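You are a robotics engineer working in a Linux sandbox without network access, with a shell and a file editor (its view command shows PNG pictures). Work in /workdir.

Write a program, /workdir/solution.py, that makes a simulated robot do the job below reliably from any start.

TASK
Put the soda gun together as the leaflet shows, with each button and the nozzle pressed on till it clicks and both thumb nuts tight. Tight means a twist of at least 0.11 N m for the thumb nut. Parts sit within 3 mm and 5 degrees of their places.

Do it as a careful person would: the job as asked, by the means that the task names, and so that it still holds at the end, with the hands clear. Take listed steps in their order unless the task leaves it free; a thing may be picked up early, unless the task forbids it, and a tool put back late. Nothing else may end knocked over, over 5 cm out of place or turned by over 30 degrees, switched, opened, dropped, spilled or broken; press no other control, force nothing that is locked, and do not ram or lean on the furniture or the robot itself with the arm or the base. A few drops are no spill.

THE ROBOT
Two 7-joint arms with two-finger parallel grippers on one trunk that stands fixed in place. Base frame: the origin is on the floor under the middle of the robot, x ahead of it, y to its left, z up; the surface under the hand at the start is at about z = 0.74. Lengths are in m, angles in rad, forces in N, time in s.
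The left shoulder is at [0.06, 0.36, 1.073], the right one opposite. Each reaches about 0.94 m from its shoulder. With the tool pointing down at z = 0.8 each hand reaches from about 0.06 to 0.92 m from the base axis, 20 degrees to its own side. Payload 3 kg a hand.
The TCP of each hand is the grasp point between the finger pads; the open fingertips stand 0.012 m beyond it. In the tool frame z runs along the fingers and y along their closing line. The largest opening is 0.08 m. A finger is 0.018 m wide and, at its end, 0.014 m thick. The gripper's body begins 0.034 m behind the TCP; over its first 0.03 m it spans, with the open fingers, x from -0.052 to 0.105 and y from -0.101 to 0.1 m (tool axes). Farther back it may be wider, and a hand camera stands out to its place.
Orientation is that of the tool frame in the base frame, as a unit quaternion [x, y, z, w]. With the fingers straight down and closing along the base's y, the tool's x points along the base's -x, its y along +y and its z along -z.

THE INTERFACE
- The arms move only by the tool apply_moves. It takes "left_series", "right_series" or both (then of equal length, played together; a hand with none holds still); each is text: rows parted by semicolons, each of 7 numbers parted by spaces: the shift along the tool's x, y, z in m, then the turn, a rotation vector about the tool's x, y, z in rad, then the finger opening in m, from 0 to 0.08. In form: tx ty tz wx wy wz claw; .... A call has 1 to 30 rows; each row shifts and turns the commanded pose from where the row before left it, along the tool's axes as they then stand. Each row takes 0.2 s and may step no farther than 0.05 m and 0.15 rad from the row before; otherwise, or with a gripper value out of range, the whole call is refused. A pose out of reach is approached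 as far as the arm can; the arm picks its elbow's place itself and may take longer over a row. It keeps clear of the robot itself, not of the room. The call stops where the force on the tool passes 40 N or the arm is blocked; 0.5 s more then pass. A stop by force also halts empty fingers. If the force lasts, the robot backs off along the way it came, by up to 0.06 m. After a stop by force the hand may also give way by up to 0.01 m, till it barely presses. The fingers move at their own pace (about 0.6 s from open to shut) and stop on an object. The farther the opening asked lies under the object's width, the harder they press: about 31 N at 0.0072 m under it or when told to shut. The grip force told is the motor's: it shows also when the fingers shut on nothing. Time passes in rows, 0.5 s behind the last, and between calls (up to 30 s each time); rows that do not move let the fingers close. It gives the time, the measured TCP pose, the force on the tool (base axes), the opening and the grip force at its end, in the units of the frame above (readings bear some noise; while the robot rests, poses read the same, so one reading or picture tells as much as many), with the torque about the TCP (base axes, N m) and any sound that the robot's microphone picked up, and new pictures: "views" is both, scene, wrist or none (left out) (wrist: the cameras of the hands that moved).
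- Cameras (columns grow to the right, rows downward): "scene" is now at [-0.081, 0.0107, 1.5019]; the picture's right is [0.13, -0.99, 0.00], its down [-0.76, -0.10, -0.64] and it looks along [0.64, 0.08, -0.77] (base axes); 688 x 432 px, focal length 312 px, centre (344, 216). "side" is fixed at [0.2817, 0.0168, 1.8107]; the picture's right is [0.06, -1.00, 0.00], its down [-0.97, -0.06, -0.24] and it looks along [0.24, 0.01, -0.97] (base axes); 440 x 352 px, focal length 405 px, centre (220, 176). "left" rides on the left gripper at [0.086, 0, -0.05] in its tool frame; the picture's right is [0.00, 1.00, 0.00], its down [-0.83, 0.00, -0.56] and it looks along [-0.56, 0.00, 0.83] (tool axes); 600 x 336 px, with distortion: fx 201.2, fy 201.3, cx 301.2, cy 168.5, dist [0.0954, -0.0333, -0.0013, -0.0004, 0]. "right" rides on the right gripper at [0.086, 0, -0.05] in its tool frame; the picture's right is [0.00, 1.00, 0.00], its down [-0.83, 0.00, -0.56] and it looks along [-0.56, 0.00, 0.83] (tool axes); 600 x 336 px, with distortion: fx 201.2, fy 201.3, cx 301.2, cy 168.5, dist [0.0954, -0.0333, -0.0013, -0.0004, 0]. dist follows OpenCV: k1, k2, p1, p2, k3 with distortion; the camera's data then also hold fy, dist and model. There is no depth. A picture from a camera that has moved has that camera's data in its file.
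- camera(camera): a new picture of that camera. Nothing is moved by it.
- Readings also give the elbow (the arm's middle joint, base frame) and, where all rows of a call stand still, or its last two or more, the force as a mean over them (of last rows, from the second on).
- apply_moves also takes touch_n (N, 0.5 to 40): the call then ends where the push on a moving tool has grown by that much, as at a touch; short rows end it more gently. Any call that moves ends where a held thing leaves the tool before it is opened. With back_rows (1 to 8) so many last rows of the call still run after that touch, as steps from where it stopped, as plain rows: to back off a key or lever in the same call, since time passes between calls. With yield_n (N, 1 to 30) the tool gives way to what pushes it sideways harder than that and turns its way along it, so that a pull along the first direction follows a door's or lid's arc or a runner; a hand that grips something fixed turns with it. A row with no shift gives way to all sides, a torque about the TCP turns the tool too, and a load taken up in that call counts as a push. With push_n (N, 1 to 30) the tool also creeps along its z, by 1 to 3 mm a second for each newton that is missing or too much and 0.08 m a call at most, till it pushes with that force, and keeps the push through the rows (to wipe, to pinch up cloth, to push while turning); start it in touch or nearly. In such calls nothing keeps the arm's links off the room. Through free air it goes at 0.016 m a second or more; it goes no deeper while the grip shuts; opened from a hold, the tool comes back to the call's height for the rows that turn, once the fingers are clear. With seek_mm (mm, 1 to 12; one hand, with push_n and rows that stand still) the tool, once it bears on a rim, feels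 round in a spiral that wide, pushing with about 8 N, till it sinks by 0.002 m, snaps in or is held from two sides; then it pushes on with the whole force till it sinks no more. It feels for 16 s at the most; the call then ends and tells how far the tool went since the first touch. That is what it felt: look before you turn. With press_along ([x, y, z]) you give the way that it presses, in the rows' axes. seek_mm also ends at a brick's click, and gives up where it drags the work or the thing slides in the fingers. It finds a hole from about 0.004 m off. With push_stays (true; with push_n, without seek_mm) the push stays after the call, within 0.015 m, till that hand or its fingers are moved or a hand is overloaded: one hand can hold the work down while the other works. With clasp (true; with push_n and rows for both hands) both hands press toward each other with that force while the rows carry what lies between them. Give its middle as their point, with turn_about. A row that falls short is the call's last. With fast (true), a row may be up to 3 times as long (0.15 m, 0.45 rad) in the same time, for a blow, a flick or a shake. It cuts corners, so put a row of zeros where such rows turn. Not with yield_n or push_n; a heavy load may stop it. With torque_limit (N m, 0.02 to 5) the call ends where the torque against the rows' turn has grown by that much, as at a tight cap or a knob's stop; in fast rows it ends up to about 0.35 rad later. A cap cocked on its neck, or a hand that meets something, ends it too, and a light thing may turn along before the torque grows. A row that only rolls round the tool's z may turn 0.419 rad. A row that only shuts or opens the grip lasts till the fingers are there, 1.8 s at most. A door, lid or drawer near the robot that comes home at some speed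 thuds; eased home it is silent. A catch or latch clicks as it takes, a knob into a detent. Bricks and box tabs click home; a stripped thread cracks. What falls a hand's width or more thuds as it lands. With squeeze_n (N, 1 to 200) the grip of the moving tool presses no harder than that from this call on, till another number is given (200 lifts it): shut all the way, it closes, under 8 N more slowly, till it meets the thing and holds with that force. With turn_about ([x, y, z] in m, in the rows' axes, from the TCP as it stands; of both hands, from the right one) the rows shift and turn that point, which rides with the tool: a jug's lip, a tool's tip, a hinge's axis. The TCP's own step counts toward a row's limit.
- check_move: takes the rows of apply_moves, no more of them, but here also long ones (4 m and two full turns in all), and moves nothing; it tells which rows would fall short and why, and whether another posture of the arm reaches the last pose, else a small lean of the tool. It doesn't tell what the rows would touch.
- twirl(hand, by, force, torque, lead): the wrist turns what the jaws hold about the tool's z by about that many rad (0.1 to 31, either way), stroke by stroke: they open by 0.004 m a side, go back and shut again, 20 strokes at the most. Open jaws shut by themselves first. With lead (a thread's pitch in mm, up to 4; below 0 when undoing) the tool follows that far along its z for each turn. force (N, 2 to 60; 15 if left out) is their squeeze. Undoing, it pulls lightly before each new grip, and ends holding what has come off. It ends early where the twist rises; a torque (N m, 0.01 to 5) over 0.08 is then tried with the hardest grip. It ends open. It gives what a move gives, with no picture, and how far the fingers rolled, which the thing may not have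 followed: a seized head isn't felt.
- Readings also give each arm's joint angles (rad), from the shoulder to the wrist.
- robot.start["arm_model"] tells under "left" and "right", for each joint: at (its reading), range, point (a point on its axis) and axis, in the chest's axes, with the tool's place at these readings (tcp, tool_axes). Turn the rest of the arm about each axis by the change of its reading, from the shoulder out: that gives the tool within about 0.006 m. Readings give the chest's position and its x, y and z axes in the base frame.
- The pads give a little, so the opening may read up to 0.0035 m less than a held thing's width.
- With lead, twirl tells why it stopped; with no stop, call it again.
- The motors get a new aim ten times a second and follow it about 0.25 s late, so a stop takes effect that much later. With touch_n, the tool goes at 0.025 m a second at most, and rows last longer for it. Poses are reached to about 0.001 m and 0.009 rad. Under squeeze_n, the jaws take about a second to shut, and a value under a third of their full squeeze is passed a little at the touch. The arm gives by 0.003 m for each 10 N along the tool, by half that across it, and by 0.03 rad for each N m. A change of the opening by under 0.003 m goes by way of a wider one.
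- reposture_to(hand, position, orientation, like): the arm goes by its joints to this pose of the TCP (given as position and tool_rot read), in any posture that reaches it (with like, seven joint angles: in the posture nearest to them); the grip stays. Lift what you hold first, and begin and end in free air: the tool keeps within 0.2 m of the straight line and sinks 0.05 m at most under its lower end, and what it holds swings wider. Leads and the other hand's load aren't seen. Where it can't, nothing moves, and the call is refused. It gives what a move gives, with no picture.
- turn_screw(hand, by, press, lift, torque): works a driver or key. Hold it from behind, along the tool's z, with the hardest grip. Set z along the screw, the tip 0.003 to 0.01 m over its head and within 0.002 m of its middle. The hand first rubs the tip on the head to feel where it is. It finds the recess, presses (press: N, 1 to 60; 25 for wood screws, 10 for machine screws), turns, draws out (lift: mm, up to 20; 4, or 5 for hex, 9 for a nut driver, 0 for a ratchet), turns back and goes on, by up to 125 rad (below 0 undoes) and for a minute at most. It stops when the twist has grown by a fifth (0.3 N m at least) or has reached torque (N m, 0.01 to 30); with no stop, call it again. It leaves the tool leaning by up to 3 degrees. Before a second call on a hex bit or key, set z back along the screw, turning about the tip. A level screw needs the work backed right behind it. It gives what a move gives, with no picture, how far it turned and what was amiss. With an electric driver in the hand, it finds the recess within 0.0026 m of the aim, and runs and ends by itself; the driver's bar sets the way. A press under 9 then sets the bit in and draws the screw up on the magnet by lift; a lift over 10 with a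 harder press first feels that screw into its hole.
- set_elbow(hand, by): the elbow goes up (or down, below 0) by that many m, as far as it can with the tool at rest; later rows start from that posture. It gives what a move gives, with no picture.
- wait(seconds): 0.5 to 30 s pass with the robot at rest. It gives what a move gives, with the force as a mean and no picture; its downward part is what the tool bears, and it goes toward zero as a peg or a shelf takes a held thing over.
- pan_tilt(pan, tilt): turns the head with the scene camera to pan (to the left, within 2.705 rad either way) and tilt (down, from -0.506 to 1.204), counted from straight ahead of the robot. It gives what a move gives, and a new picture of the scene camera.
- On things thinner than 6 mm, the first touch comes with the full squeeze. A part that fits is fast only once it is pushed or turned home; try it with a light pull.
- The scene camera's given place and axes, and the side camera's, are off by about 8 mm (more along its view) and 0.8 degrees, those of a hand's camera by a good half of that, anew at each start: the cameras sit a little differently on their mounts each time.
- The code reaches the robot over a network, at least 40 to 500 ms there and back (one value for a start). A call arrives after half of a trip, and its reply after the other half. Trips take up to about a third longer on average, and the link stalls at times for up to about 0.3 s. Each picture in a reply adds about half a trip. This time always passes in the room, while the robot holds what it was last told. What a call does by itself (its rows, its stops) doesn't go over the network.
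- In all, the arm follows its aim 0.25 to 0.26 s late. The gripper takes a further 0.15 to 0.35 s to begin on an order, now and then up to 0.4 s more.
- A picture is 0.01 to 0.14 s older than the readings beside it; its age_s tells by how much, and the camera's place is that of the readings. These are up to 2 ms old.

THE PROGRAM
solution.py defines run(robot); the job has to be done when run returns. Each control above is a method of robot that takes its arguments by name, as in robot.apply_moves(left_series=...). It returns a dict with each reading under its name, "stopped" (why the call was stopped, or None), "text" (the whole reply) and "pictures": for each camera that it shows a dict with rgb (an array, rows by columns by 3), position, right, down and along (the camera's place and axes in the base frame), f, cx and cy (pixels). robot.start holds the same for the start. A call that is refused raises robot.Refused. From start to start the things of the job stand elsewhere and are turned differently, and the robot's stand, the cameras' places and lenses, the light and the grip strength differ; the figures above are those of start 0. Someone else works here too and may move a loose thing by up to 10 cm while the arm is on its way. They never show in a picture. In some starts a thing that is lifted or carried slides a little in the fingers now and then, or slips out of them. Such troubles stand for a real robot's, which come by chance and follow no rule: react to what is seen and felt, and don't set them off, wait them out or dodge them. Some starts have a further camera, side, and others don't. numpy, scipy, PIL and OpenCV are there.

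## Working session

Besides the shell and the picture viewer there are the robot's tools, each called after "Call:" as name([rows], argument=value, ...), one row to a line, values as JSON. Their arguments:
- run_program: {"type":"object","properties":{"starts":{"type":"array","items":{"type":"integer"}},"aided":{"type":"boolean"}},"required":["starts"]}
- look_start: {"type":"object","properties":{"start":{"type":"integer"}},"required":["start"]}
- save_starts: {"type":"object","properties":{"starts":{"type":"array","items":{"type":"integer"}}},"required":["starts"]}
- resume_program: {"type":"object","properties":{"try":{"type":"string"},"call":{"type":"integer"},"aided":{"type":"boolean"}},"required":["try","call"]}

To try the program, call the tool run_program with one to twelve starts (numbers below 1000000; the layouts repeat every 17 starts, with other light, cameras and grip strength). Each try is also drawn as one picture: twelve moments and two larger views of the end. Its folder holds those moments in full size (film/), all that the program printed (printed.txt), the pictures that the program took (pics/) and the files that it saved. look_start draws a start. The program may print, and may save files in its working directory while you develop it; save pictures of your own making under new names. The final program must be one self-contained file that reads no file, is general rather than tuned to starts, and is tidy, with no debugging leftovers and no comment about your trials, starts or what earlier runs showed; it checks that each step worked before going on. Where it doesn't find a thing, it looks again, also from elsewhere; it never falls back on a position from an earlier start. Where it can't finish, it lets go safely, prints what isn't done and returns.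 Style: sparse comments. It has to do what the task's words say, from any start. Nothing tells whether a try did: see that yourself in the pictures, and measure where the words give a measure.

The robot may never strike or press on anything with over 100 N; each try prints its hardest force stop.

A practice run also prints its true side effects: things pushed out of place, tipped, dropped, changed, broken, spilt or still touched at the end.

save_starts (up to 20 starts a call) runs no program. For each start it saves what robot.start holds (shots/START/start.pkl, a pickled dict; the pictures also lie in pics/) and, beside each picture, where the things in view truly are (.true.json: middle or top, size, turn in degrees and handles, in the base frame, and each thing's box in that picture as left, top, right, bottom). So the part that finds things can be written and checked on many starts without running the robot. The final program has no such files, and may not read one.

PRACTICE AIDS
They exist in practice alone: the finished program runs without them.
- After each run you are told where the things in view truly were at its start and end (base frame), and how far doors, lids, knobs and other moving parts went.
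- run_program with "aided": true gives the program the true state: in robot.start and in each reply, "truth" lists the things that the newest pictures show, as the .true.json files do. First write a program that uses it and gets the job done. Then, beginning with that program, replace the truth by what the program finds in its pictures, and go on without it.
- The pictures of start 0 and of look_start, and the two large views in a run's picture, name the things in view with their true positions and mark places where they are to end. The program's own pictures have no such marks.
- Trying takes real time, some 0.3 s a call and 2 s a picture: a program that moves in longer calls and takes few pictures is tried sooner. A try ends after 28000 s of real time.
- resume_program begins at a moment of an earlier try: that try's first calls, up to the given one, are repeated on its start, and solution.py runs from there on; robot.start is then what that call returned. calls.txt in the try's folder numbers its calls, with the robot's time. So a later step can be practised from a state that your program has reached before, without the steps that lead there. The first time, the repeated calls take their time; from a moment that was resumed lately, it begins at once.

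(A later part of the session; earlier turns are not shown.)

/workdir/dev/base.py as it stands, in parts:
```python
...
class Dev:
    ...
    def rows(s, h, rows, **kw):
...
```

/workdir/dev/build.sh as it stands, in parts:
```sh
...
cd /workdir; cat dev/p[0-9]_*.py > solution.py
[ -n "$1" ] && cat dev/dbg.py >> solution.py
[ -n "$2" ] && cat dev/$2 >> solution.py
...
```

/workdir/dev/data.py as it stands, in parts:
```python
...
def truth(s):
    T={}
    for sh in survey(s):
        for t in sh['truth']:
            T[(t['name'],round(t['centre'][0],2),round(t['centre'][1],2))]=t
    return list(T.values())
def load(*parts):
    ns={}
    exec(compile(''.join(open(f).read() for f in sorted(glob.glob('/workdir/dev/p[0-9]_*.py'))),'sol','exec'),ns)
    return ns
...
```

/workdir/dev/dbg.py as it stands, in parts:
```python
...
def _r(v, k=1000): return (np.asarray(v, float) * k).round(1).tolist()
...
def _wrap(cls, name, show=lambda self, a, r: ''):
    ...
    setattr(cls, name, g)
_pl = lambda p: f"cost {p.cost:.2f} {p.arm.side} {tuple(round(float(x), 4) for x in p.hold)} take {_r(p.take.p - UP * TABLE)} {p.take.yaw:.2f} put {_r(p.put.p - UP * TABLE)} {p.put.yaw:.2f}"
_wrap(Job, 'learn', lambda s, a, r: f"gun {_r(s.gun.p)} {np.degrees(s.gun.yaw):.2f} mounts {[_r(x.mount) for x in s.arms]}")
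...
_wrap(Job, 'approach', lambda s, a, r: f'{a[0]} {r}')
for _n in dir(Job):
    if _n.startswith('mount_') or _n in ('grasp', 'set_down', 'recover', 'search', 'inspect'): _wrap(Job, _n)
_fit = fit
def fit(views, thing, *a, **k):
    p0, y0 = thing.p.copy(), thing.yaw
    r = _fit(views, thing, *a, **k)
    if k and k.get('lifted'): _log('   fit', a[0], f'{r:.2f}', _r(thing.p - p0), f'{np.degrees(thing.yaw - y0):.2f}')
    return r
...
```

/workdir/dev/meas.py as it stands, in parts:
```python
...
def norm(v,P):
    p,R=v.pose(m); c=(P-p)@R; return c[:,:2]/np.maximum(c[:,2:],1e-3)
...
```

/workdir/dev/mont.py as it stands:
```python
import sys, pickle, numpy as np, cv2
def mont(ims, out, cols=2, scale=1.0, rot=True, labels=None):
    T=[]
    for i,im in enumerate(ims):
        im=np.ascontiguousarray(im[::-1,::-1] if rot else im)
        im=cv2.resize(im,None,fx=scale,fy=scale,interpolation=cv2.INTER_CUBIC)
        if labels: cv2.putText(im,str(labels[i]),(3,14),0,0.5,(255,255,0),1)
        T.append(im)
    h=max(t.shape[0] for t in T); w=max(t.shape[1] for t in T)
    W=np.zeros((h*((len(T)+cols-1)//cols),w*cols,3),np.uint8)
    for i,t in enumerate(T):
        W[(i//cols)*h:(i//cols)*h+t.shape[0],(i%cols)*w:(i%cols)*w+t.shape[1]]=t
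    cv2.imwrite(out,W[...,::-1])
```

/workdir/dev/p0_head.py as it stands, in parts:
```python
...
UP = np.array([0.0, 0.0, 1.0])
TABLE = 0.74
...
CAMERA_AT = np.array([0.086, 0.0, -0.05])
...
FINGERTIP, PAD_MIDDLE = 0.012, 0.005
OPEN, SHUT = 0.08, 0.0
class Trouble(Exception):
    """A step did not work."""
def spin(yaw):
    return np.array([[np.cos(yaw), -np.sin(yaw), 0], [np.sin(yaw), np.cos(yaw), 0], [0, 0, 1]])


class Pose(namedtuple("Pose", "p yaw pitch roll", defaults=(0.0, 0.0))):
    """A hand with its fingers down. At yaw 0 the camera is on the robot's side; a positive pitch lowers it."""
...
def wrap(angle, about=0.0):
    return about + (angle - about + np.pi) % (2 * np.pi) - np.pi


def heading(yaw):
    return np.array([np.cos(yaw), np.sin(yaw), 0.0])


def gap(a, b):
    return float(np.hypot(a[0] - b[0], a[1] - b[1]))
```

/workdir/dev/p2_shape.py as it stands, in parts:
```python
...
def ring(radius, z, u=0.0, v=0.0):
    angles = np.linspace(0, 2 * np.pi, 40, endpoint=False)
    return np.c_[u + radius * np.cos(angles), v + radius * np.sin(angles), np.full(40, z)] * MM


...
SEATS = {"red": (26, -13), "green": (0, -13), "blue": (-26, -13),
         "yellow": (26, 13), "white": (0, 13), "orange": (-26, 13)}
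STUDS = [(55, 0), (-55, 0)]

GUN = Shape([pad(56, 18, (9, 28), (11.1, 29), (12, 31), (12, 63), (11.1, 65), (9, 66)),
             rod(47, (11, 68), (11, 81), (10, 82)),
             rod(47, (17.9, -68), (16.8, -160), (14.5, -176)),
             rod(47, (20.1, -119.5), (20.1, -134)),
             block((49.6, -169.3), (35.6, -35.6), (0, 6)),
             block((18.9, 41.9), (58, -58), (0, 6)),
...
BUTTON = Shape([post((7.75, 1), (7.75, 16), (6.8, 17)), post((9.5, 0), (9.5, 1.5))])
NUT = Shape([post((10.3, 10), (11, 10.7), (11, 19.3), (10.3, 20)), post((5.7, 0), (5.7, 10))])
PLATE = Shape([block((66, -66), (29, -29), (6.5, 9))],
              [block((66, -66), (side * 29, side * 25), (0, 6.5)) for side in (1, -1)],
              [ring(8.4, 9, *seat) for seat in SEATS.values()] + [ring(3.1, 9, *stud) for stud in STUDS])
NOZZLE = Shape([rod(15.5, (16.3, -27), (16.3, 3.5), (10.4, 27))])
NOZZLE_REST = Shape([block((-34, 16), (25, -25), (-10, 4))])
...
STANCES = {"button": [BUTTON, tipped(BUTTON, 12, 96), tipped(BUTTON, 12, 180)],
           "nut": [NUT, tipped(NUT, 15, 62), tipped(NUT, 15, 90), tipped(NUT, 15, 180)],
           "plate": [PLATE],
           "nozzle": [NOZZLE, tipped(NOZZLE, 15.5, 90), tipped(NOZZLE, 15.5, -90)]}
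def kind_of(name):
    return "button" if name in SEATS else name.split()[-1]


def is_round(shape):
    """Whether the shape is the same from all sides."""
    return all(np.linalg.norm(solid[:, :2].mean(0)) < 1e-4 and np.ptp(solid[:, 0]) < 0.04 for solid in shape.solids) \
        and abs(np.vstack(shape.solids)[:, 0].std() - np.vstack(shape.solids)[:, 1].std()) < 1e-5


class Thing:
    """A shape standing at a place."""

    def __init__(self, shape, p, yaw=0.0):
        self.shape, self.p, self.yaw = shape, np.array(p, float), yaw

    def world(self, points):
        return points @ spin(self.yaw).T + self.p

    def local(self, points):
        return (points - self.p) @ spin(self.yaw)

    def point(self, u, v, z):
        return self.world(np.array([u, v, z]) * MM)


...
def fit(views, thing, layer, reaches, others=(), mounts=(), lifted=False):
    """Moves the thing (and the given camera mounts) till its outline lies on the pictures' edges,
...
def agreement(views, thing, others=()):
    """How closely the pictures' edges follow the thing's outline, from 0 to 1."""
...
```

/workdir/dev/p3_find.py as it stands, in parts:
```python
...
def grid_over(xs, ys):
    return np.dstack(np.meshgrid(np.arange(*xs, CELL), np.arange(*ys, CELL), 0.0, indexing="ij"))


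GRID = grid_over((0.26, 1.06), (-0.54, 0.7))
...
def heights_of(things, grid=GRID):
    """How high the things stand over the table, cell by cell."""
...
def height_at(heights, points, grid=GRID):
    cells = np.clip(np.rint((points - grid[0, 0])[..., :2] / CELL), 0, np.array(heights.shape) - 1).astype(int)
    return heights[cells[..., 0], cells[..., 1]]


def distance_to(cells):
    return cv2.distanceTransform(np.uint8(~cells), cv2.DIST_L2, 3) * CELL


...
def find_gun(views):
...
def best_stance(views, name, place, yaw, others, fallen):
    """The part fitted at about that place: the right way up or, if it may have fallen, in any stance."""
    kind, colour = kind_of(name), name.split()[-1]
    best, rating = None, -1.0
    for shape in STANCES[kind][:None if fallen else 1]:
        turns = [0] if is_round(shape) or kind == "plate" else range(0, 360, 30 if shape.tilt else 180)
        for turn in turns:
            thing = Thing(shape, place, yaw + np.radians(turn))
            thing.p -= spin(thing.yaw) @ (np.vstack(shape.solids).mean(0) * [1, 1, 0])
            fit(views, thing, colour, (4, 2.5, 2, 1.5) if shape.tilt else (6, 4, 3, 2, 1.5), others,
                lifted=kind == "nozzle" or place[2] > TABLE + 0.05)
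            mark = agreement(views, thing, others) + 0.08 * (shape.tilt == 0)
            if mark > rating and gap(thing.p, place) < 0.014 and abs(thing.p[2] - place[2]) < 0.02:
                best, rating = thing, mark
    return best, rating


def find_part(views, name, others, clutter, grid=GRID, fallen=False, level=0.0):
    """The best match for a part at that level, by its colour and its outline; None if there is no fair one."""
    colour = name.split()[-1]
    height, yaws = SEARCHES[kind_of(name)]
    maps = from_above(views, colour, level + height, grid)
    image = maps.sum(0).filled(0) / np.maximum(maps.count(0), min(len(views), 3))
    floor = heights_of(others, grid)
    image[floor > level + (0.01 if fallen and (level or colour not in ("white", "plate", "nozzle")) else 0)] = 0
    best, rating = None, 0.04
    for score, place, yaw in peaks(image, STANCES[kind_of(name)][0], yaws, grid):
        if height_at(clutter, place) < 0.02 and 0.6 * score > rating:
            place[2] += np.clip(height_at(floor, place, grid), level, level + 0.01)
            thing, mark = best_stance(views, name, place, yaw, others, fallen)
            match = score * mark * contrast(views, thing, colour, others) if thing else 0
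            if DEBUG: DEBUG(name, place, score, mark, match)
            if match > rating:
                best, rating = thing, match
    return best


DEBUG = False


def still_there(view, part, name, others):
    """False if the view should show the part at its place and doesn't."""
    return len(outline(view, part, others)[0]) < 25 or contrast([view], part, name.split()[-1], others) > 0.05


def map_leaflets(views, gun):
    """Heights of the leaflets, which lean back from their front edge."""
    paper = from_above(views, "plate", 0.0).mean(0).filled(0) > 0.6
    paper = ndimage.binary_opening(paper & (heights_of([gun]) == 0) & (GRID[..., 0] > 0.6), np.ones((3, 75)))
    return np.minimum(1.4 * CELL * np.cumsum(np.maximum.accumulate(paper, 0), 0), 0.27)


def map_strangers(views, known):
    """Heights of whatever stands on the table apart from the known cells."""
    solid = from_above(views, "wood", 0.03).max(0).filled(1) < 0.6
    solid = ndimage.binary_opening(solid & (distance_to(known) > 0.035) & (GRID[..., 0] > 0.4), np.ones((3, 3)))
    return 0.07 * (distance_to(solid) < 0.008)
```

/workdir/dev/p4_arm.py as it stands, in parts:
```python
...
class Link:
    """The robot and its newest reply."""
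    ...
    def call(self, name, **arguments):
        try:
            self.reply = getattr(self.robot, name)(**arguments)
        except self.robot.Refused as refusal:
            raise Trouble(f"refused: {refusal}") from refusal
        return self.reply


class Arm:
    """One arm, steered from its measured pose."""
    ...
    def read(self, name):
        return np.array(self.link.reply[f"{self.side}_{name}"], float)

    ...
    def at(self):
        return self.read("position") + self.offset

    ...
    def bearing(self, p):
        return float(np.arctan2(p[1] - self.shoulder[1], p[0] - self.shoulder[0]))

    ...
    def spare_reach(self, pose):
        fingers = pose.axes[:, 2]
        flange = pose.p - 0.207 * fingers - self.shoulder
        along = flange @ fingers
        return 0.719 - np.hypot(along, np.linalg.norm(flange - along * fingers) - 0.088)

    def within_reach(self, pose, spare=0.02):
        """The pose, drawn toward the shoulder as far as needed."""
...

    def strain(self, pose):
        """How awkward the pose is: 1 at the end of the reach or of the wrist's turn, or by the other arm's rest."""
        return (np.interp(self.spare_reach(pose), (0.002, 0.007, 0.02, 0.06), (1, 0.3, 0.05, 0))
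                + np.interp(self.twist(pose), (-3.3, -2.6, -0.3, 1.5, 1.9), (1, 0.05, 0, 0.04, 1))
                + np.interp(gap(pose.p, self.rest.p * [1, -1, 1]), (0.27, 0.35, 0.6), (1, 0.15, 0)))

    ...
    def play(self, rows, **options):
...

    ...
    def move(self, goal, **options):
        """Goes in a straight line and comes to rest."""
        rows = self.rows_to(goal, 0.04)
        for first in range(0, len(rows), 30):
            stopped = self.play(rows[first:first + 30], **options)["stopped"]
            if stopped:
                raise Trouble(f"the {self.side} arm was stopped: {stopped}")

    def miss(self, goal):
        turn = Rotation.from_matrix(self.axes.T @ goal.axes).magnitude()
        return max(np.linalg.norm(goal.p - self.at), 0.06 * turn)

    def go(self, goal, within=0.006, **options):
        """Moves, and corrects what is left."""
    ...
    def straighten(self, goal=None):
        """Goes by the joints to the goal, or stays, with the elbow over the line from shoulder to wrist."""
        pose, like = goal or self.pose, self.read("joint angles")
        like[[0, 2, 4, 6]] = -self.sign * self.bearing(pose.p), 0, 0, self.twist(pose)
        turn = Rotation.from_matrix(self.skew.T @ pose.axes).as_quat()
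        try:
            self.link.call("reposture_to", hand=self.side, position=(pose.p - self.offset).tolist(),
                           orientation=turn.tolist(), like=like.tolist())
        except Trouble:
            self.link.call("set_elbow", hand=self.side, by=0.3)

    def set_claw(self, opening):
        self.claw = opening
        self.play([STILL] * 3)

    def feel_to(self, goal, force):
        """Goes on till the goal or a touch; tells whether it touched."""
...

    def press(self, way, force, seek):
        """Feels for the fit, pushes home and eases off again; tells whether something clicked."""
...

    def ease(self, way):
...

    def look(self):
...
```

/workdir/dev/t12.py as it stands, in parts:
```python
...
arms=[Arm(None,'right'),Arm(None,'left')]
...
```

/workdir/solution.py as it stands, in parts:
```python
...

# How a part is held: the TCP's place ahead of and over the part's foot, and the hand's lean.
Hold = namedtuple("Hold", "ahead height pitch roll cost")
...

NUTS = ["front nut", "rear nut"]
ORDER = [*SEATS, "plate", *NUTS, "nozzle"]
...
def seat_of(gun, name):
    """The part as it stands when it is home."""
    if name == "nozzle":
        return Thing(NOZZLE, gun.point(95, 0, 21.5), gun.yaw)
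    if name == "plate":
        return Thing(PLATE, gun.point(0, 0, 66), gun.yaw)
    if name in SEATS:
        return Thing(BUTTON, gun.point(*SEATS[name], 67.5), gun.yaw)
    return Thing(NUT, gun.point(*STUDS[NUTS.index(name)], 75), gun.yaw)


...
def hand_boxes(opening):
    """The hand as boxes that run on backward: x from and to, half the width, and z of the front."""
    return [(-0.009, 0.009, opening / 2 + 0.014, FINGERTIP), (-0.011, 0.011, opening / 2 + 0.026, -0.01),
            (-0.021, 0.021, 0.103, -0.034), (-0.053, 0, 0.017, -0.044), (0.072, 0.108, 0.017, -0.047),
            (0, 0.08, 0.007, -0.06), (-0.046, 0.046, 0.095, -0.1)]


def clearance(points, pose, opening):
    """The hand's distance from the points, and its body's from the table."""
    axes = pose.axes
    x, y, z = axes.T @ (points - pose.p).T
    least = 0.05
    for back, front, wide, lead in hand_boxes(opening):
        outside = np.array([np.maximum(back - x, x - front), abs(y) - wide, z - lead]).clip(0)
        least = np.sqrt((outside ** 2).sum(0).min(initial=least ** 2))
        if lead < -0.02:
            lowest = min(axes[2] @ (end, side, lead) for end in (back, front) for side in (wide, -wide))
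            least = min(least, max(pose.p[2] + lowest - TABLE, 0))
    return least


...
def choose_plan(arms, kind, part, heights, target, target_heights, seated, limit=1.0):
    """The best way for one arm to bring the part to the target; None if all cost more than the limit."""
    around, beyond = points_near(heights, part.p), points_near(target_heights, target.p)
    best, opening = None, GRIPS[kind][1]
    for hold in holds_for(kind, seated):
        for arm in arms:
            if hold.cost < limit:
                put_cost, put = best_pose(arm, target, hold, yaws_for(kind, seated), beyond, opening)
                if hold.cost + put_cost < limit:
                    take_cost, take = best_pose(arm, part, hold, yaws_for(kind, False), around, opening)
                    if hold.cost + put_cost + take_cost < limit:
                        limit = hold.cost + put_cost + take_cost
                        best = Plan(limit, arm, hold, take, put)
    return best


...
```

```bash
cd /workdir
python3 - <<'E'
def sub(path, old, new):
    s=open(path).read(); assert s.count(old)==1,(path,old[:40],s.count(old)); open(path,'w').write(s.replace(old,new))
sub('dev/p3_find.py','best, rating = None, 0.04\n','best, rating = None, 0.06\n')
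sub('dev/p3_find.py',"""            if DEBUG: DEBUG(name, place, score, mark, match)
""","")
sub('dev/p3_find.py',"""DEBUG = False


""","")
sub('dev/p3_find.py','place[2] > TABLE + 0.05)','place[2] > TABLE + GUN_TOP / 2)')
sub('dev/p2_shape.py','''STUDS = [(55, 0), (-55, 0)]
''','''STUDS = [(55, 0), (-55, 0)]
GUN_TOP = 0.066
''')
s=open('dev/p2_shape.py').read()
a=s.index('    return all(np.linalg.norm(solid[:, :2].mean(0))'); b=s.index('class Thing')
s=s[:a]+'''    spread = (np.vstack(shape.solids)[:, :2] ** 2).mean(0)
    return abs(spread[0] / spread[1] - 1) < 1e-6


'''+s[b:]
open('dev/p2_shape.py','w').write(s)

sub('dev/p4_arm.py','''        """How awkward the pose is: 1 at the end of the reach or of the wrist's turn, or by the other arm's rest."""
        return (np.interp(self.spare_reach(pose), (0.002, 0.007, 0.02, 0.06), (1, 0.3, 0.05, 0))
                + np.interp(self.twist(pose), (-3.3, -2.6, -0.3, 1.5, 1.9), (1, 0.05, 0, 0.04, 1))
''','''        """How awkward the pose is: 1 at a limit of the reach or of the wrist, or by the other arm's rest."""
        spare, twist = self.spare_reach(pose), self.twist(pose)
        outward = pose.axes[:, 2] @ heading(self.bearing(pose.p))
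        return (np.interp(spare, (0.002, 0.007, 0.02, 0.06, 0.42, 0.48), (1, 0.3, 0.05, 0, 0, 1))
                + np.interp(twist + 1.5 * pose.pitch * np.sin(twist), (-3.3, -2.6, -0.3, 1.5, 1.9), (1, 0.05, 0, 0.04, 1))
                + np.interp(outward + 1.4 * spare, (0.62, 0.9), (0, 1))
''')
sub('dev/p4_arm.py','''            stopped = self.play(rows[first:first + 30], **options)["stopped"]
            if stopped:
                raise Trouble(f"the {self.side} arm was stopped: {stopped}")
''','''            self.play(rows[first:first + 30], **options)
            self.check_stop()

    def check_stop(self):
        if self.link.reply["stopped"]:
            raise Trouble(f"the {self.side} arm was stopped: {self.link.reply['stopped']}")
''')
sub('dev/p4_arm.py','''            self.link.call("set_elbow", hand=self.side, by=0.3)
''','''            self.link.call("set_elbow", hand=self.side, by=0.3)
        else:
            self.check_stop()
''')
E
cat > dev/p5_plan.py <<'E'


# ---------------------------------------------------------------- choosing grips

# How a part is held: the TCP's place ahead of and over the part's foot, the hand's lean, its yaws against
# the part's when taking and when putting, and how far it pitches in between.
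Hold = namedtuple("Hold", "cost ahead height pitch roll takes puts turn", defaults=(0.0,))
Plan = namedtuple("Plan", "cost arm hold take put target")

NUTS = ["front nut", "rear nut"]
ORDER = [*SEATS, "plate", *NUTS, "nozzle"]
# The width read on a part, and the opening on the way to it.
GRIPS = {"button": (0.0145, 0.032), "nut": (0.021, 0.038), "plate": (0.0575, OPEN), "nozzle": (0.0303, 0.056)}
PITCHES = (0, 0.1, -0.1, 0.2, -0.2, 0.3, -0.3, 0.4, -0.4, -0.5, -0.6)
LEAN_ON_TABLE = np.array([-0.85, 0.5])
ALL_ROUND = np.radians(np.arange(0, 360, 10))
ASLANT = np.radians(np.arange(45, 360, 90))
ENDWISE = (0, np.pi)


def seat_of(gun, name):
    """The part as it stands when it is home."""
    if name == "nozzle":
        return Thing(NOZZLE, gun.point(95, 0, 31.5), gun.yaw)
    if name == "plate":
        return Thing(PLATE, gun.point(0, 0, 66), gun.yaw)
    if name in SEATS:
        return Thing(BUTTON, gun.point(*SEATS[name], 67.5), gun.yaw)
    return Thing(NUT, gun.point(*STUDS[NUTS.index(name)], 75), gun.yaw)


def holds_for(kind, seating):
    """The holds that suit an upright part. Those for seating it are fewer than those for shifting it."""
    if kind == "nozzle" and seating:
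        return [Hold(0, 0.003, 0.0225, pitch, 0, [np.pi], [np.pi]) for pitch in (0.42, 0.36)]
    if kind == "nozzle":
        return [Hold(abs(pitch), 0, 0.0225, pitch, 0, [yaw], [yaw]) for pitch in PITCHES[:7] for yaw in ENDWISE]
    if kind == "plate":
        return [Hold(abs(pitch) + 3 * abs(ahead), ahead, 0.015 + 0.009 * abs(pitch), pitch, 0, ENDWISE, ENDWISE)
                for pitch in PITCHES[:7] for ahead in (0, 0.02, -0.02, 0.04, -0.04)]
    height, pitches = (0.0195, [0] if seating else PITCHES) if kind == "nut" else (0.0165, PITCHES)
    # Over the gun a button is held aslant, between its neighbours.
    puts = ASLANT if seating and kind == "button" else ALL_ROUND
    return [Hold(abs(pitch) * (1 if seating else 0.4) + abs(roll) + 15 * higher, 0,
                 height + higher + 0.004 * abs(pitch) + 0.016 * abs(roll), pitch, roll, ALL_ROUND, puts)
            for pitch in pitches for roll in ([0] if seating else (0, 0.2, -0.2)) for higher in (0, 0.003)]


def holds_when_tipped(shape, righting):
    """The holds for a fallen part: to right it as far as the hand can pitch, or to shift it as it lies."""
    def hold(cost, pitch, yaw, puts, turn=0.0):
        corner = FINGERTIP * np.cos(pitch) + 0.009 * abs(np.sin(pitch))
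        height = max(shape.grip + PAD_MIDDLE * np.cos(pitch), corner + 0.002)
        return Hold(cost, 0, height, pitch, 0, ALL_ROUND if is_round(shape) else [yaw], puts, turn)

    if righting:
        low, high = LEAN_ON_TABLE * min(shape.tilt / np.ptp(LEAN_ON_TABLE), 1)
        return [hold(0, low, 0, ALL_ROUND, high - low), hold(0, high, np.pi, ALL_ROUND, low - high)]
    return [hold(0.4 * abs(pitch) + 0.3 * abs(np.sin(yaw)), pitch, yaw, [yaw])
            for pitch in PITCHES for yaw in np.radians([0, 90, 180, 270])]


def hand_on(thing, hold, yaw, turn=0.0):
    pose = Pose(thing.p + heading(yaw) * hold.ahead + UP * hold.height, yaw, hold.pitch + turn, hold.roll)
    return pose.shifted(-PAD_MIDDLE * pose.axes[:, 2] * [1, 1, 0])


def points_near(heights, p, radius=0.28):
    """Points on the tops and sides of what stands around p and is higher than it."""
    distances = np.linalg.norm(GRID[..., :2] - p[:2], axis=2)
    cells = (distances < np.where(heights > 0.03, radius, radius / 2)) & (heights > max(p[2] - TABLE + 0.001, 0))
    feet = cv2.erode(heights, np.ones((3, 3), np.uint8))
    steep = cells & (heights - feet > 0.004) & (distances < 0.16)
    cells[1::2] = cells[:, 1::2] = False
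    points = [GRID[cells] + UP * heights[cells, None]]
    for depth in np.arange(0, 0.09, 0.005):
        steep &= heights - depth > feet
        points.append(GRID[steep] + UP * (heights[steep, None] - depth))
    return np.vstack(points) + UP * TABLE


def hand_boxes(opening):
    """The hand as boxes that run on backward: x from and to, half the width, and z of the front."""
    return [(-0.009, 0.009, opening / 2 + 0.014, FINGERTIP), (-0.011, 0.011, opening / 2 + 0.026, -0.01),
            (-0.021, 0.021, 0.103, -0.034), (-0.053, 0, 0.017, -0.044), (0.072, 0.108, 0.017, -0.047),
            (0, 0.08, 0.007, -0.06), (-0.046, 0.046, 0.095, -0.1)]


def clearance(points, pose, opening):
    """The hand's distance from the points, and its body's from the table."""
    axes = pose.axes
    x, y, z = axes.T @ (points - pose.p).T
    least = 0.05
    for back, front, wide, lead in hand_boxes(opening):
        outside = np.array([np.maximum(back - x, x - front), abs(y) - wide, z - lead]).clip(0)
        least = np.sqrt((outside ** 2).sum(0).min(initial=least ** 2))
        if lead < -0.02:
            lowest = min(axes[2] @ (end, side, lead) for end in (back, front) for side in (wide, -wide))
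            least = min(least, max(pose.p[2] + lowest - TABLE, 0))
    return least


def best_pose(arm, poses, points, opening):
    """The cost of the easiest of the poses, and that pose; a cost of 1 rules it out."""
    best = (1.0, None)
    for cost, pose in sorted(((arm.strain(pose), pose) for pose in poses), key=lambda pair: pair[0]):
        if cost < best[0]:
            cost += np.interp(clearance(points, pose, opening), (0.0005, 0.003, 0.008, 0.025), (1, 0.35, 0.08, 0))
            best = min(best, (cost, pose), key=lambda pair: pair[0])
    return best


def choose_plan(arms, holds, opening, part, around, target, beyond, limit=1.0):
    """The best way for one arm to bring the part to the target; None if all cost more than the limit."""
    best = None
    for hold in sorted(holds, key=lambda hold: hold.cost):
        for arm in arms:
            if hold.cost < limit:
                puts = [hand_on(target, hold, target.yaw + yaw, hold.turn) for yaw in hold.puts]
                put_cost, put = best_pose(arm, puts, beyond, opening)
                if hold.cost + put_cost < limit:
                    takes = [hand_on(part, hold, part.yaw + yaw) for yaw in hold.takes]
                    take_cost, take = best_pose(arm, takes, around, opening)
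                    if hold.cost + put_cost + take_cost < limit:
                        limit = hold.cost + put_cost + take_cost
                        best = Plan(limit, arm, hold, take, put, target)
    return best
E
cat > dev/p6_bench.py <<'E'


# ---------------------------------------------------------------- the table

TRAVEL_HEIGHT = 0.14
SURVEY = [(0.52, 0.25, -0.5), (0.52, 0.02, -0.5), (0.68, 0.04, -0.3), (0.68, 0.25, -0.4)]


def aloft(pose):
    return pose.shifted(UP * max(TABLE + TRAVEL_HEIGHT - pose.p[2], 0))


def grid_around(p, span):
    return grid_over((p[0] - span, p[0] + span), (p[1] - span, p[1] + span))


class Bench:
    """What is known to stand on the table, and getting about over it."""

    def __init__(self, robot):
        link = Link(robot)
        self.arms = [Arm(link, "right"), Arm(link, "left")]
        self.gun, self.loose, self.fitted = None, {}, {}
        self.disturbed = set()
        self.clutter = np.zeros(GRID.shape[:2], np.float32)

    def things(self, but=None):
        return [self.gun, *self.fitted.values(), *(part for name, part in self.loose.items() if name != but)]

    def heights(self, but=None):
        return np.maximum(self.clutter, heights_of(self.things(but)))

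    def travel(self, arm, goal):
        """Takes the other arm out of the way, and this one up, across and down to the goal."""
        for other in self.arms:
            if other is not arm:
                self.park(other)
        self.cross(arm, goal)

    def park(self, arm):
        if arm.miss(arm.rest) > 0.03:
            self.cross(arm, arm.within_reach(aloft(arm.pose).shifted(UP * 0.03), 0.1))
            arm.straighten(arm.rest)
            arm.go(arm.rest)

    def cross(self, arm, goal):
        start, end = aloft(arm.pose), aloft(goal)
        arm.go(start)
        blocked = distance_to(self.clutter > TRAVEL_HEIGHT) < 0.125
        if any(height_at(blocked, pose.p) for pose in arm.way(start, end, 0.02)):
            edge = GRID[blocked][:, 0].min()
            start, end = (pose.shifted([min(edge - pose.p[0], 0), 0, 0]) for pose in (start, end))
            arm.go(start)
        if abs(arm.twist(end) - arm.twist(start)) > 1.6:
            # A long turn is left to the last joint, or the elbow would swing out with it.
            start = arm.within_reach(Pose(start.p, start.yaw))
            arm.go(start)
            arm.straighten(Pose(start.p, arm.bearing(start.p) + arm.sign * arm.twist(end)))
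        arm.go(end)
        if abs(arm.read("joint angles")[2]) > 0.4:
            arm.straighten()
        arm.go(aloft(goal))
        arm.go(goal)

    def look_from(self, arm, poses):
        views = []
        for pose in poses:
            self.travel(arm, arm.within_reach(pose))
            views.append(arm.look())
        return views

    def survey(self, shift=(0, 0)):
        return [view for arm in self.arms for view in self.look_from(arm, [
            Pose(np.array([x + shift[0], (y + shift[1]) * arm.sign, 1.03]), 0, pitch) for x, y, pitch in SURVEY])]

    def circle_gun(self):
        over = self.gun.point(-20, 0, 150)
        return [view for arm in self.arms for view in self.look_from(arm, [
            Pose(over, arm.bearing(over) + arm.sign * turn, pitch)
            for turn, pitch in ((1.4, 0), (0, 0.25), (-1.2, -0.25), (-2.4, 0))])]

    def learn(self):
        """Finds the gun, uses it to measure how the hand cameras sit, and finds the parts."""
        mounts = [arm.mount for arm in self.arms]
        views = self.survey()
        self.gun = find_gun(views)
        if self.gun is None:
            views = self.survey((-0.06, 0.1))
            self.gun = find_gun(views)
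        if self.gun is None:
            raise Trouble("the gun is not in sight")
        fit(views, self.gun, "grey", (5, 4, 3, 2, 2, 1.5), mounts=mounts)
        self.clutter = map_leaflets(views, self.gun)
        views += self.circle_gun()
        if fit(views, self.gun, "grey", (6, 4, 3, 2, 2, 1.5, 1.5), mounts=mounts) < 0.6:
            raise Trouble("the gun can't be measured")
        self.clutter = map_leaflets(views, self.gun)
        for name in ("nozzle", "plate", *SEATS, *NUTS):
            self.locate(name, views)
        nuts = [name for name in NUTS if name in self.loose]
        self.loose.update(zip(nuts, sorted(map(self.loose.get, nuts), key=lambda nut: -self.gun.local(nut.p)[0])))
        self.clutter = np.maximum(self.clutter, map_strangers(views, self.heights() > 0))

    def locate(self, name, views, grid=GRID, level=0.0):
        """Notes where the views show the part; tells whether they do."""
        part = find_part(views, name, self.things(name), self.clutter, grid, name in self.disturbed, level)
        if part is None:
            return False
        self.loose[name] = part
        if name == "nozzle" and part.p[2] > TABLE + 0.005:
            self.clutter = np.maximum(self.clutter, heights_of([Thing(NOZZLE_REST, part.p, part.yaw)]))
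        return True

    def search(self, name):
        """Looks the table over again, then the top of the gun, then the table from other places."""
        self.disturbed.add(name)
        views = self.survey()
        if not self.locate(name, views):
            close = self.circle_gun()
            if not (self.locate(name, close, grid_around(self.gun.p, 0.1), GUN_TOP)
                    or self.locate(name, close, grid_around(self.gun.p, 0.25))
                    or self.locate(name, self.survey((-0.06, 0.1)))):
                raise Trouble("it is not in sight")

    def viewpoints(self, arm, p, yaw):
        """Two poses that show the place from different sides, without glare and out of the hand's shadow."""
        heights, points, choices = self.heights(), points_near(self.clutter, p, 0.3), []
        for way in arm.bearing(p) + arm.sign * np.arange(-2.6, 1.5, 0.4):
            for side in (0.1, -0.1):
                wanted = aloft(Pose(p + spin(way) @ (0.065, side, 0.12), way, -0.25))
                pose = arm.within_reach(wanted)
                eye = pose.p + pose.axes @ CAMERA_AT
                rays = np.linspace(p + ring(10, 12)[::5], eye, 60)
                hidden = (height_at(heights, rays) > rays[..., 2] - TABLE).any(0).mean()
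                cost = (5 * hidden + 30 * gap(pose.p, wanted.p) + 5 * arm.strain(pose)
                        + 10 * (clearance(points, pose, OPEN) < 0.02) + 0.3 * abs(wrap(way - yaw)))
                choices.append((cost, eye, pose))
        _, eye, last = min(choices, key=lambda choice: choice[0])
        return min(choices, key=lambda choice: choice[0] + 25 * max(0.14 - gap(choice[1], eye), 0))[2], last

    def sight(self, name, arm, yaw):
        """Looks at the part from close by; tells whether it is still about there."""
        place = self.loose.pop(name).p
        level = GUN_TOP if place[2] > TABLE + GUN_TOP / 2 else 0.0
        views = self.look_from(arm, self.viewpoints(arm, place, yaw))
        spans = (0.1 if name in ("plate", "nozzle") else 0.03, 0.2)
        return any(self.locate(name, views, grid_around(place, span), level) for span in spans)

    def free_spot(self, name, shape):
        """The shape as it would stand at a roomy place that both arms reach."""
        room = distance_to(self.heights(name) > 0)
        spots = grid_over((0.44, 0.6), (-0.25, 0.25)).reshape(-1, 3) + UP * TABLE
        worth = height_at(room, spots).clip(0, 0.09 if name == "plate" else 0.06) - 0.05 * abs(spots[:, 1])
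        return Thing(shape, spots[(worth + 0.02 * spots[:, 0]).argmax()], self.gun.yaw)
E
cat > dev/p7_job.py <<'E'


# ---------------------------------------------------------------- the job

class Job(Bench):
    def __init__(self, robot):
        super().__init__(robot)
        self.held = None

    def plan_for(self, name, shifted):
        """A plan that seats the part, rights it, or shifts it to a handier place; and whether it seats it."""
        kind, part, heights = kind_of(name), self.loose[name], self.heights(name)

        def plan(holds, target, target_heights, limit=1.0):
            return choose_plan(self.arms, holds, GRIPS[kind][1], part, points_near(heights, part.p),
                               target, points_near(target_heights, target.p * [1, 1, 0]), limit)

        if part.shape.tilt:
            best = plan(holds_when_tipped(part.shape, True), self.free_spot(name, STANCES[kind][0]), heights)
            shifts = holds_when_tipped(part.shape, False)
        else:
            beside_gun = np.where(heights_of([self.gun, *self.fitted.values()]) > 0, 0, heights)
            best = plan(holds_for(kind, True), seat_of(self.gun, name), beside_gun)
            shifts = holds_for(kind, False)
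        limit = 1.0 if best is None else 0.0 if shifted else best.cost - (0.6 if part.shape.tilt else 0.3)
        shift = plan(shifts, self.free_spot(name, part.shape), heights, limit)
        return shift or best, not shift and not part.shape.tilt

    def fetch(self, name):
        """Takes the part in such a way that it can go straight to its seat."""
        doubted = shifted = False
        for _ in range(12):
            if name not in self.loose:
                self.search(name)
            before = self.loose[name]
            plan, seating = self.plan_for(name, shifted)
            arm = plan.arm if plan else self.arms[int(before.p[1] > 0)]
            arm.claw = GRIPS[kind_of(name)][1]
            if not self.sight(name, arm, plan.take.yaw if plan else 0.0):
                continue
            part = self.loose[name]
            turn = 0.0 if is_round(part.shape) else wrap(part.yaw - before.yaw)
            turn = wrap(2 * turn) / 2 if name == "plate" else turn
            if part.shape is not before.shape or gap(part.p, before.p) > 0.004 or abs(turn) > 0.15:
                continue
            if not plan:
                raise Trouble("no hand can get at it")
            plan = plan._replace(take=hand_on(part, plan.hold, plan.take.yaw + turn))
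            if not self.approach(name, plan) and not doubted:
                doubted = True
                continue
            self.grasp(name, plan)
            if seating:
                return plan
            self.set_down(plan.put, plan.target)
            shifted = True
        raise Trouble("it can't be fetched")

    def approach(self, name, plan):
        """Brings the open hand just over the part; tells whether the part is still there."""
        self.travel(plan.arm, plan.take.shifted(UP * 0.08))
        plan.arm.go(plan.take.shifted(UP * 0.03), 0.001, touch_n=8)
        return still_there(plan.arm.look(), self.loose[name], name, self.things(name))

    def grasp(self, name, plan):
        width, opening = GRIPS[kind_of(name)]
        plan.arm.go(plan.take, 0.001, touch_n=8)
        plan.arm.set_claw(SHUT)
        self.held = name, plan
        if abs(plan.arm.width - width) > (0.005 if self.loose[name].shape.tilt else 0.0025):
            self.let_go(opening)
            raise Trouble("the fingers did not close on it as they should")
        del self.loose[name]

    def bring_over(self, pose):
        arm = self.held[1].arm
        self.travel(arm, pose)
        if arm.width < 0.008:
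            raise Trouble("it has slipped out")

    def let_go(self, opening):
        arm = self.held[1].arm
        arm.set_claw(opening)
        self.held = None
        arm.move(arm.pose.shifted(UP * 0.04))

    def set_down(self, pose, spot):
        name, plan = self.held
        self.bring_over(pose.shifted(UP * 0.025))
        plan.arm.feel_to(pose.shifted(-UP * 0.015), 4)
        plan.arm.ease(-UP)
        self.loose[name] = spot
        self.disturbed.add(name)
        self.let_go(GRIPS[kind_of(name)][1])

    def unload(self):
        """Puts down what a failed step has left in the hand."""
        if self.held:
            name, plan = self.held
            plan.arm.set_claw(SHUT)
            if plan.arm.width > 0.008:
                spot = self.free_spot(name, plan.target.shape)
                poses = [hand_on(spot, plan.hold, yaw, plan.hold.turn) for yaw in ALL_ROUND]
                around = points_near(self.heights(name), spot.p)
                self.set_down(best_pose(plan.arm, poses, around, GRIPS[kind_of(name)][1])[1] or poses[0], spot)
            self.held = None

    def click_on(self, plan, way, depth, forces):
        """From that far before the seat, presses the held part on till it clicks."""
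        before = plan.put.shifted(-way * depth)
        plan.arm.go(before.shifted(-way * 0.007), 0.001, touch_n=8)
        plan.arm.go(before, 0.0007, touch_n=8)
        if not any(plan.arm.press(way, force, 4) for force in forces):
            plan.arm.move(before.shifted(-way * 0.007))
            raise Trouble("it did not click")

    def mount_button(self, plan):
        self.bring_over(plan.put.shifted(UP * 0.03))
        self.click_on(plan, -UP, 0.0115, (20, 26, 26))
        self.let_go(0.022)

    def mount_plate(self, plan):
        arm, seat = plan.arm, plan.target
        self.bring_over(plan.put.shifted(UP * 0.05))
        view = arm.look()
        plate = Thing(PLATE, seat.p + arm.at - plan.put.p, seat.yaw + wrap(arm.pose.yaw - plan.put.yaw))
        if fit([view], plate, "plate", (6, 4, 3, 2, 1.5), lifted=True) < 0.5:
            raise Trouble("it has slipped in the fingers")
        put = Pose(seat.world(plate.local(arm.at)), arm.pose.yaw + seat.yaw - plate.yaw, plan.hold.pitch)
        arm.go(put.shifted(UP * 0.022), 0.0006, touch_n=6)
        arm.feel_to(put.shifted(-UP * 0.002), 5)
        if arm.at[2] > put.p[2] + 0.0015:
            arm.press(-UP, 10, 3)
        arm.ease(-UP)
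        if arm.at[2] > put.p[2] + 0.002:
            raise Trouble("it does not go down over the buttons")
        self.let_go(0.072)

    def mount_nut(self, plan):
        arm = plan.arm
        self.bring_over(plan.put.shifted(UP * 0.03))
        arm.go(plan.put.shifted(UP * 0.011), 0.0006, touch_n=6)
        arm.press(-UP, 8, 3)
        if arm.at[2] > plan.put.p[2] + 0.0065:
            raise Trouble("it does not go onto the stud")
        rolled = 0.0
        for _ in range(8):
            reply = arm.link.call("twirl", hand=arm.side, by=15, force=15, torque=0.14, lead=0.8)
            rolled += reply["fingers rolled"]
            if "torque asked for" in str(reply["stopped"]) and reply["fingers rolled"] < 1:
                if rolled > 25:
                    return self.let_go(GRIPS["nut"][1])
                break
        for _ in range(2):
            if arm.link.call("twirl", hand=arm.side, by=-31, force=15, lead=-0.8)["stopped"]:
                break
        raise Trouble("it does not turn down tight")

    def mount_nozzle(self, plan):
        way = -heading(self.gun.yaw)
        self.bring_over(plan.put.shifted(UP * 0.06 - way * 0.025))
        self.click_on(plan, way, 0.018, (26, 30, 30))
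        self.let_go(GRIPS["nozzle"][1])

    def assemble(self):
        self.learn()
        for name in ORDER:
            for _ in range(6):
                try:
                    self.unload()
                    getattr(self, "mount_" + kind_of(name))(self.fetch(name))
                    self.fitted[name] = seat_of(self.gun, name)
                    break
                except Trouble as trouble:
                    print(f"{name}: {trouble}")
                    self.disturbed.add(name)
            else:
                raise Trouble(f"the {name} can't be fitted")

    def retire(self):
        self.unload()
        for arm in self.arms:
            self.park(arm)


def run(robot):
    job = Job(robot)
    for step in (job.assemble, job.retire, job.retire):
        try:
            step()
        except Trouble as trouble:
            print(f"Stopped: {trouble}")
    left = [name for name in ORDER if name not in job.fitted]
    print("Not done: " + ", ".join(left) if left else "The soda gun is assembled.")
E
cat dev/t12.py; grep -h "twirl" runs/015_start18/log.txt | cut -c1-260
```

```text
from data import *
import time
S=load(); globals().update(S)
SC=pickle.load(open('dev/scenes.pkl','rb'))
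arms=[Arm(None,'right'),Arm(None,'left')]
f=lambda p: p and f"{p.cost:.2f}{p.arm.side[0]}({p.hold.pitch},{p.hold.roll})"
for s,(p,yaw,P,cl) in SC.items():
    t0=time.time()
    gun=Thing(GUN,p,yaw); fitted=[]
    L={n:Thing(seat_of(gun,n).shape,*v) for n,v in P.items()}
    line=f'{s} '
    for n in [n for n in ORDER if n in L]:
        part=L.pop(n); seat=seat_of(gun,n)
        H=np.maximum(cl,heights_of([gun,*fitted,*L.values()])); H2=np.maximum(cl,heights_of(L.values()))
        pl=choose_plan(arms,kind_of(n),part,H,seat,H2,True)
        if pl is None or pl.cost>.4:
            p2=choose_plan(arms,kind_of(n),part,H,Thing(part.shape,[.5,0,.74],np.pi/2),H*0,False)
            line+=f"{n[:3]}:{f(pl)}/{f(p2)} "
        fitted.append(seat)
    print(line,round(time.time()-t0,1))
#306 t613 r twirl 1 {'by': 15, 'force': 15, 'torque': 0.14, 'lead': 0.8} p[733.1, -75.5, 97.2] F[-0.3, 0.2, 0.2] w33.3 j0.2 {'fingers rolled': 7.086, 'strokes': 5} the twist at the wrist rose to the torque asked for
#307 t668 r twirl 1 {'by': 15, 'force': 15, 'torque': 0.14, 'lead': 0.8} p[733.0, -74.7, 97.4] F[0.5, -0.6, -0.2] w33.8 j-0.4 {'fingers rolled': 14.992, 'strokes': 6} 
#308 t730 r twirl 1 {'by': 15, 'force': 15, 'torque': 0.14, 'lead': 0.8} p[733.0, -74.9, 97.3] F[-0.7, 0.5, 1.0] w33.1 j-0.3 {'fingers rolled': 13.439, 'strokes': 7} 
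#309 t763 r twirl 1 {'by': 15, 'force': 15, 'torque': 0.14, 'lead': 0.8} p[733.1, -74.9, 97.4] F[0.0, 0.4, 0.0] w34.0 j-0.0 {'fingers rolled': 2.059, 'strokes': 4} the twist at the wrist rose to the torque asked for
#310 t775 r twirl 1 {'by': 15, 'force': 15, 'torque': 0.14, 'lead': 0.8} p[733.1, -74.9, 97.3] F[-0.1, 0.2, 0.0] w33.0 j-0.0 {'fingers rolled': 0.035, 'strokes': 2} the twist at the wrist rose to the torque asked for
#345 t888 r twirl 1 {'by': 15, 'force': 15, 'torque': 0.14, 'lead': 0.8} p[732.6, -185.8, 97.2] F[0.4, -0.1, 0.3] w34.4 j-0.3 {'fingers rolled': 14.992, 'strokes': 7} 
#346 t948 r twirl 1 {'by': 15, 'force': 15, 'torque': 0.14, 'lead': 0.8} p[732.6, -185.3, 97.1] F[0.7, -0.8, 0.5] w34.0 j-0.8 {'fingers rolled': 12.409, 'strokes': 7} 
#347 t1011 r twirl 1 {'by': 15, 'force': 15, 'torque': 0.14, 'lead': 0.8} p[733.3, -184.5, 97.2] F[-0.2, 0.0, 1.1] w34.1 j0.0 {'fingers rolled': 9.268, 'strokes': 7} the twist at the wrist rose to the torque asked for
#348 t1024 r twirl 1 {'by': 15, 'force': 15, 'torque': 0.14, 'lead': 0.8} p[733.1, -184.7, 97.3] F[0.4, 0.2, -0.3] w33.2 j-0.0 {'fingers rolled': 0.297, 'strokes': 2} the twist at the wrist rose to the torque asked for
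```

```bash
cd /workdir && python3 - <<'E'
def sub(path, old, new):
    s=open(path).read(); assert s.count(old)==1,(path,old[:40],s.count(old)); open(path,'w').write(s.replace(old,new))
sub('dev/p7_job.py','''            if "torque asked for" in str(reply["stopped"]) and reply["fingers rolled"] < 1:
                if rolled > 25:
                    return self.let_go(GRIPS["nut"][1])
                break
''','''            if "torque asked for" in str(reply["stopped"]) and reply["fingers rolled"] < 1 and rolled > 25:
                self.let_go(GRIPS["nut"][1])
                return
''')
s=open('dev/dbg.py').read()
a=s.index('_pl = lambda'); b=s.index("for _n in dir(Job):")
s=s[:a]+'''_pl = lambda p: p and f"cost {p.cost:.2f} {p.arm.side} {tuple(round(float(x), 4) for x in (*p.hold[1:5], p.hold.turn))} take {_r(p.take.p - UP * TABLE)} {p.take.yaw:.2f} put {_r(p.put.p - UP * TABLE)} {p.put.yaw:.2f}"
_th = lambda t: f"{_r(t.p - UP * TABLE)} yaw {np.degrees(wrap(t.yaw)):.0f} tilt {np.degrees(t.shape.tilt):.0f}"
_wrap(Job, 'learn', lambda s, a, r: f"gun {_r(s.gun.p)} {np.degrees(s.gun.yaw):.2f} mounts {[_r(x.mount) for x in s.arms]}" + str({n: _r(p.p[:2]) for n, p in s.loose.items()}))
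_wrap(Job, 'plan_for', lambda s, a, r: f"{a[0]} {_pl(r[0])} direct {r[1]}")
_wrap(Job, 'sight', lambda s, a, r: f"{r} {_th(s.loose[a[0]]) if r else ''}")
_wrap(Job, 'search', lambda s, a, r: _th(s.loose[a[0]]))
_wrap(Job, 'approach', lambda s, a, r: f'{a[0]} {r}')
'''+s[b:]
s=s.replace("('grasp', 'set_down', 'recover', 'search', 'inspect')","('grasp', 'set_down')")
s=s.replace("""    if k and k.get('lifted'): _log""","""    if k and k.get('lifted') and len(views) == 1: _log""")
open('dev/dbg.py','w').write(s)
E
cat > dev/t12.py <<'E'
from data import *
import time
S=load(); globals().update(S)
SC=pickle.load(open('/workdir/dev/scenes.pkl','rb'))
class Rb: start=None
f=lambda p: p and f"{p.cost:.2f}{p.arm.side[0]}({p.hold.pitch:.1f},{p.hold.roll})"
def job_of(s):
    p,yaw,P,cl=SC[s]; j=Job(Rb); j.gun=Thing(GUN,p,yaw); j.clutter=cl
    j.loose={n:Thing(seat_of(j.gun,n).shape,*v) for n,v in P.items()}
    t=j.loose['nozzle']; j.clutter=np.maximum(cl,heights_of([Thing(NOZZLE_REST,t.p,t.yaw)]))
    return j
if __name__=='__main__':
  for s in SC:
    t0=time.time(); j=job_of(s); line=f'{s} '
    for n in [n for n in ORDER if n in j.loose]:
        shifted=False
        for k in range(3):
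            pl,seat=j.plan_for(n,shifted)
            if pl is None or pl.cost>.35 or not seat or k: line+=f"{n[:3]}{'' if seat else '>'}{f(pl)} "
            if pl is None or seat: break
            j.loose[n]=pl.target; shifted=True
        del j.loose[n]; j.fitted[n]=seat_of(j.gun,n)
    print(line,round(time.time()-t0,1))
E
cd dev && python3 t12.py
```

```text
17 noz0.36l(0.4,0)  1.8
18 red0.47l(0.3,0) gre0.50r(0.1,0) whi0.37l(0.2,0) ora>0.17l(0.1,0) ora0.12r(0.0,0) noz0.42l(0.4,0)  2.7
19 gre0.51l(-0.2,0) noz0.35l(0.4,0)  2.3
20 fro>0.10r(0.0,0) fro0.13l(0.0,0) rea>0.11l(0.0,0) rea0.29r(0.0,0)  2.0
21 blu>0.15l(0.0,0) blu0.12r(0.0,0) fro>0.34r(0.3,0) fro0.15r(0.0,0) noz0.40l(0.4,0)  3.1
22 ora0.40r(0.1,0) noz0.37l(0.4,0)  2.0
23 ora0.45l(0.0,0) noz0.44l(0.4,0)  2.1
24 noz0.43l(0.4,0)  1.8
25 rea>0.66r(-0.6,0) rea0.13r(0.0,0) noz0.41l(0.4,0)  4.3
26 blu>0.76l(-0.4,0.2) blu0.11r(0.0,0) noz0.44l(0.4,0)  3.5
27 noz0.42l(0.4,0)  1.9
28 fro0.41l(0.0,0) rea0.64r(0.0,0) noz0.37l(0.4,0)  2.6
29 fro0.36r(0.0,0) noz0.48l(0.4,0)  1.8
30 yel0.73r(-0.2,0) reaNone noz0.42l(0.4,0)  4.3
31 noz0.36l(0.4,0)  1.8
32 fro0.39r(0.0,0) noz0.41l(0.4,0)  1.7
33 ora>0.52l(0.1,-0.2) ora0.17r(0.0,0) noz0.41l(0.4,0)  3.8
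```

```bash
cd /workdir/dev && cat > t25.py <<'E'
from t12 import *
j=job_of(30); print(j.gun.p,{n:p.p[:2].round(3).tolist() for n,p in j.loose.items()})
print([(t['name'],t['centre']) for t in truth(30)])
H=j.heights(); im=np.dstack([np.sqrt(j.clutter/.27)*255,np.sqrt(heights_of(j.things())/.09)*255,H*0]).astype(np.uint8)
mont([im],'/workdir/v/a.png',1,1.5)
p=j.loose['rear nut']; pts=points_near(j.heights('rear nut'),p.p)
for a in j.arms:
  for h in holds_for('nut',False)[::6]:
    c=sorted((round(float(a.strain(q)),2),round(float(clearance(pts,q,.038))*1e3,1),round(q.yaw,2)) for q in [hand_on(p,h,y) for y in ALL_ROUND])
    c=[x for x in c if x[0]<1]
    if c: print(a.side,h.pitch,max(c,key=lambda x:x[1]))
E
python3 t25.py
```

```text
[ 0.7336 -0.1305  0.7395] {'nozzle': [0.765, 0.123], 'plate': [0.516, -0.248], 'red': [0.411, 0.044], 'green': [0.507, 0.045], 'blue': [0.486, -0.068], 'yellow': [0.81, -0.036], 'white': [0.746, 0.052], 'front nut': [0.659, 0.032], 'rear nut': [0.691, -0.08]}
[('button plate', [0.515, -0.248, 0.744]), ('red button', [0.41, 0.044, 0.748]), ('green button', [0.506, 0.045, 0.748]), ('blue button', [0.484, -0.068, 0.748]), ('yellow button', [0.807, -0.035, 0.748]), ('white button', [0.745, 0.052, 0.748]), ('thumb nut', [0.689, -0.078, 0.75]), ('thumb nut', [0.658, 0.033, 0.75]), ('nozzle', [0.765, 0.124, 0.765]), ('red dasher', [0.623, 0.401, 0.776]), ('yellow dasher', [0.623, 0.343, 0.776]), ('purple dasher', [0.623, 0.459, 0.776]), ('drying block', [0.623, 0.43, 0.75]), ('green dasher', [0.623, 0.517, 0.776]), ('nozzle rest', [0.768, 0.115, 0.747]), ('orange button', [0.799, -0.174, 0.748]), ('leaflet', [0.99, -0.062, 0.873]), ('dust cap', [0.708, 0.355, 0.75]), ('dust cap', [0.708, 0.415, 0.75]), ('dust cap', [0.768, 0.355, 0.75])]
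right 0 (0.03, 0.0, np.float64(0.52))
right 0.1 (0.03, 0.0, np.float64(0.52))
right -0.1 (0.03, 0.0, np.float64(0.52))
right 0.2 (0.03, 0.0, np.float64(0.52))
right -0.2 (0.08, 0.4, np.float64(3.14))
right 0.3 (0.05, 1.1, np.float64(0.0))
right -0.3 (0.08, 1.1, np.float64(3.14))
right 0.4 (0.05, 1.3, np.float64(0.0))
right -0.4 (0.08, 1.3, np.float64(3.14))
right -0.5 (0.3, 1.2, np.float64(3.14))
right -0.6 (0.61, 1.6, np.float64(3.14))
left 0 (0.14, 0.0, np.float64(5.41))
left 0.1 (0.12, 0.0, np.float64(5.41))
left -0.1 (0.17, 0.0, np.float64(3.14))
left 0.2 (0.11, 0.0, np.float64(5.24))
left -0.2 (0.15, 0.4, np.float64(3.14))
left 0.3 (0.13, 1.1, np.float64(0.0))
left -0.3 (0.15, 1.1, np.float64(3.14))
left 0.4 (0.13, 1.3, np.float64(0.0))
left -0.4 (0.15, 1.3, np.float64(3.14))
left -0.5 (0.15, 1.2, np.float64(3.14))
left -0.6 (0.14, 1.6, np.float64(3.14))
```

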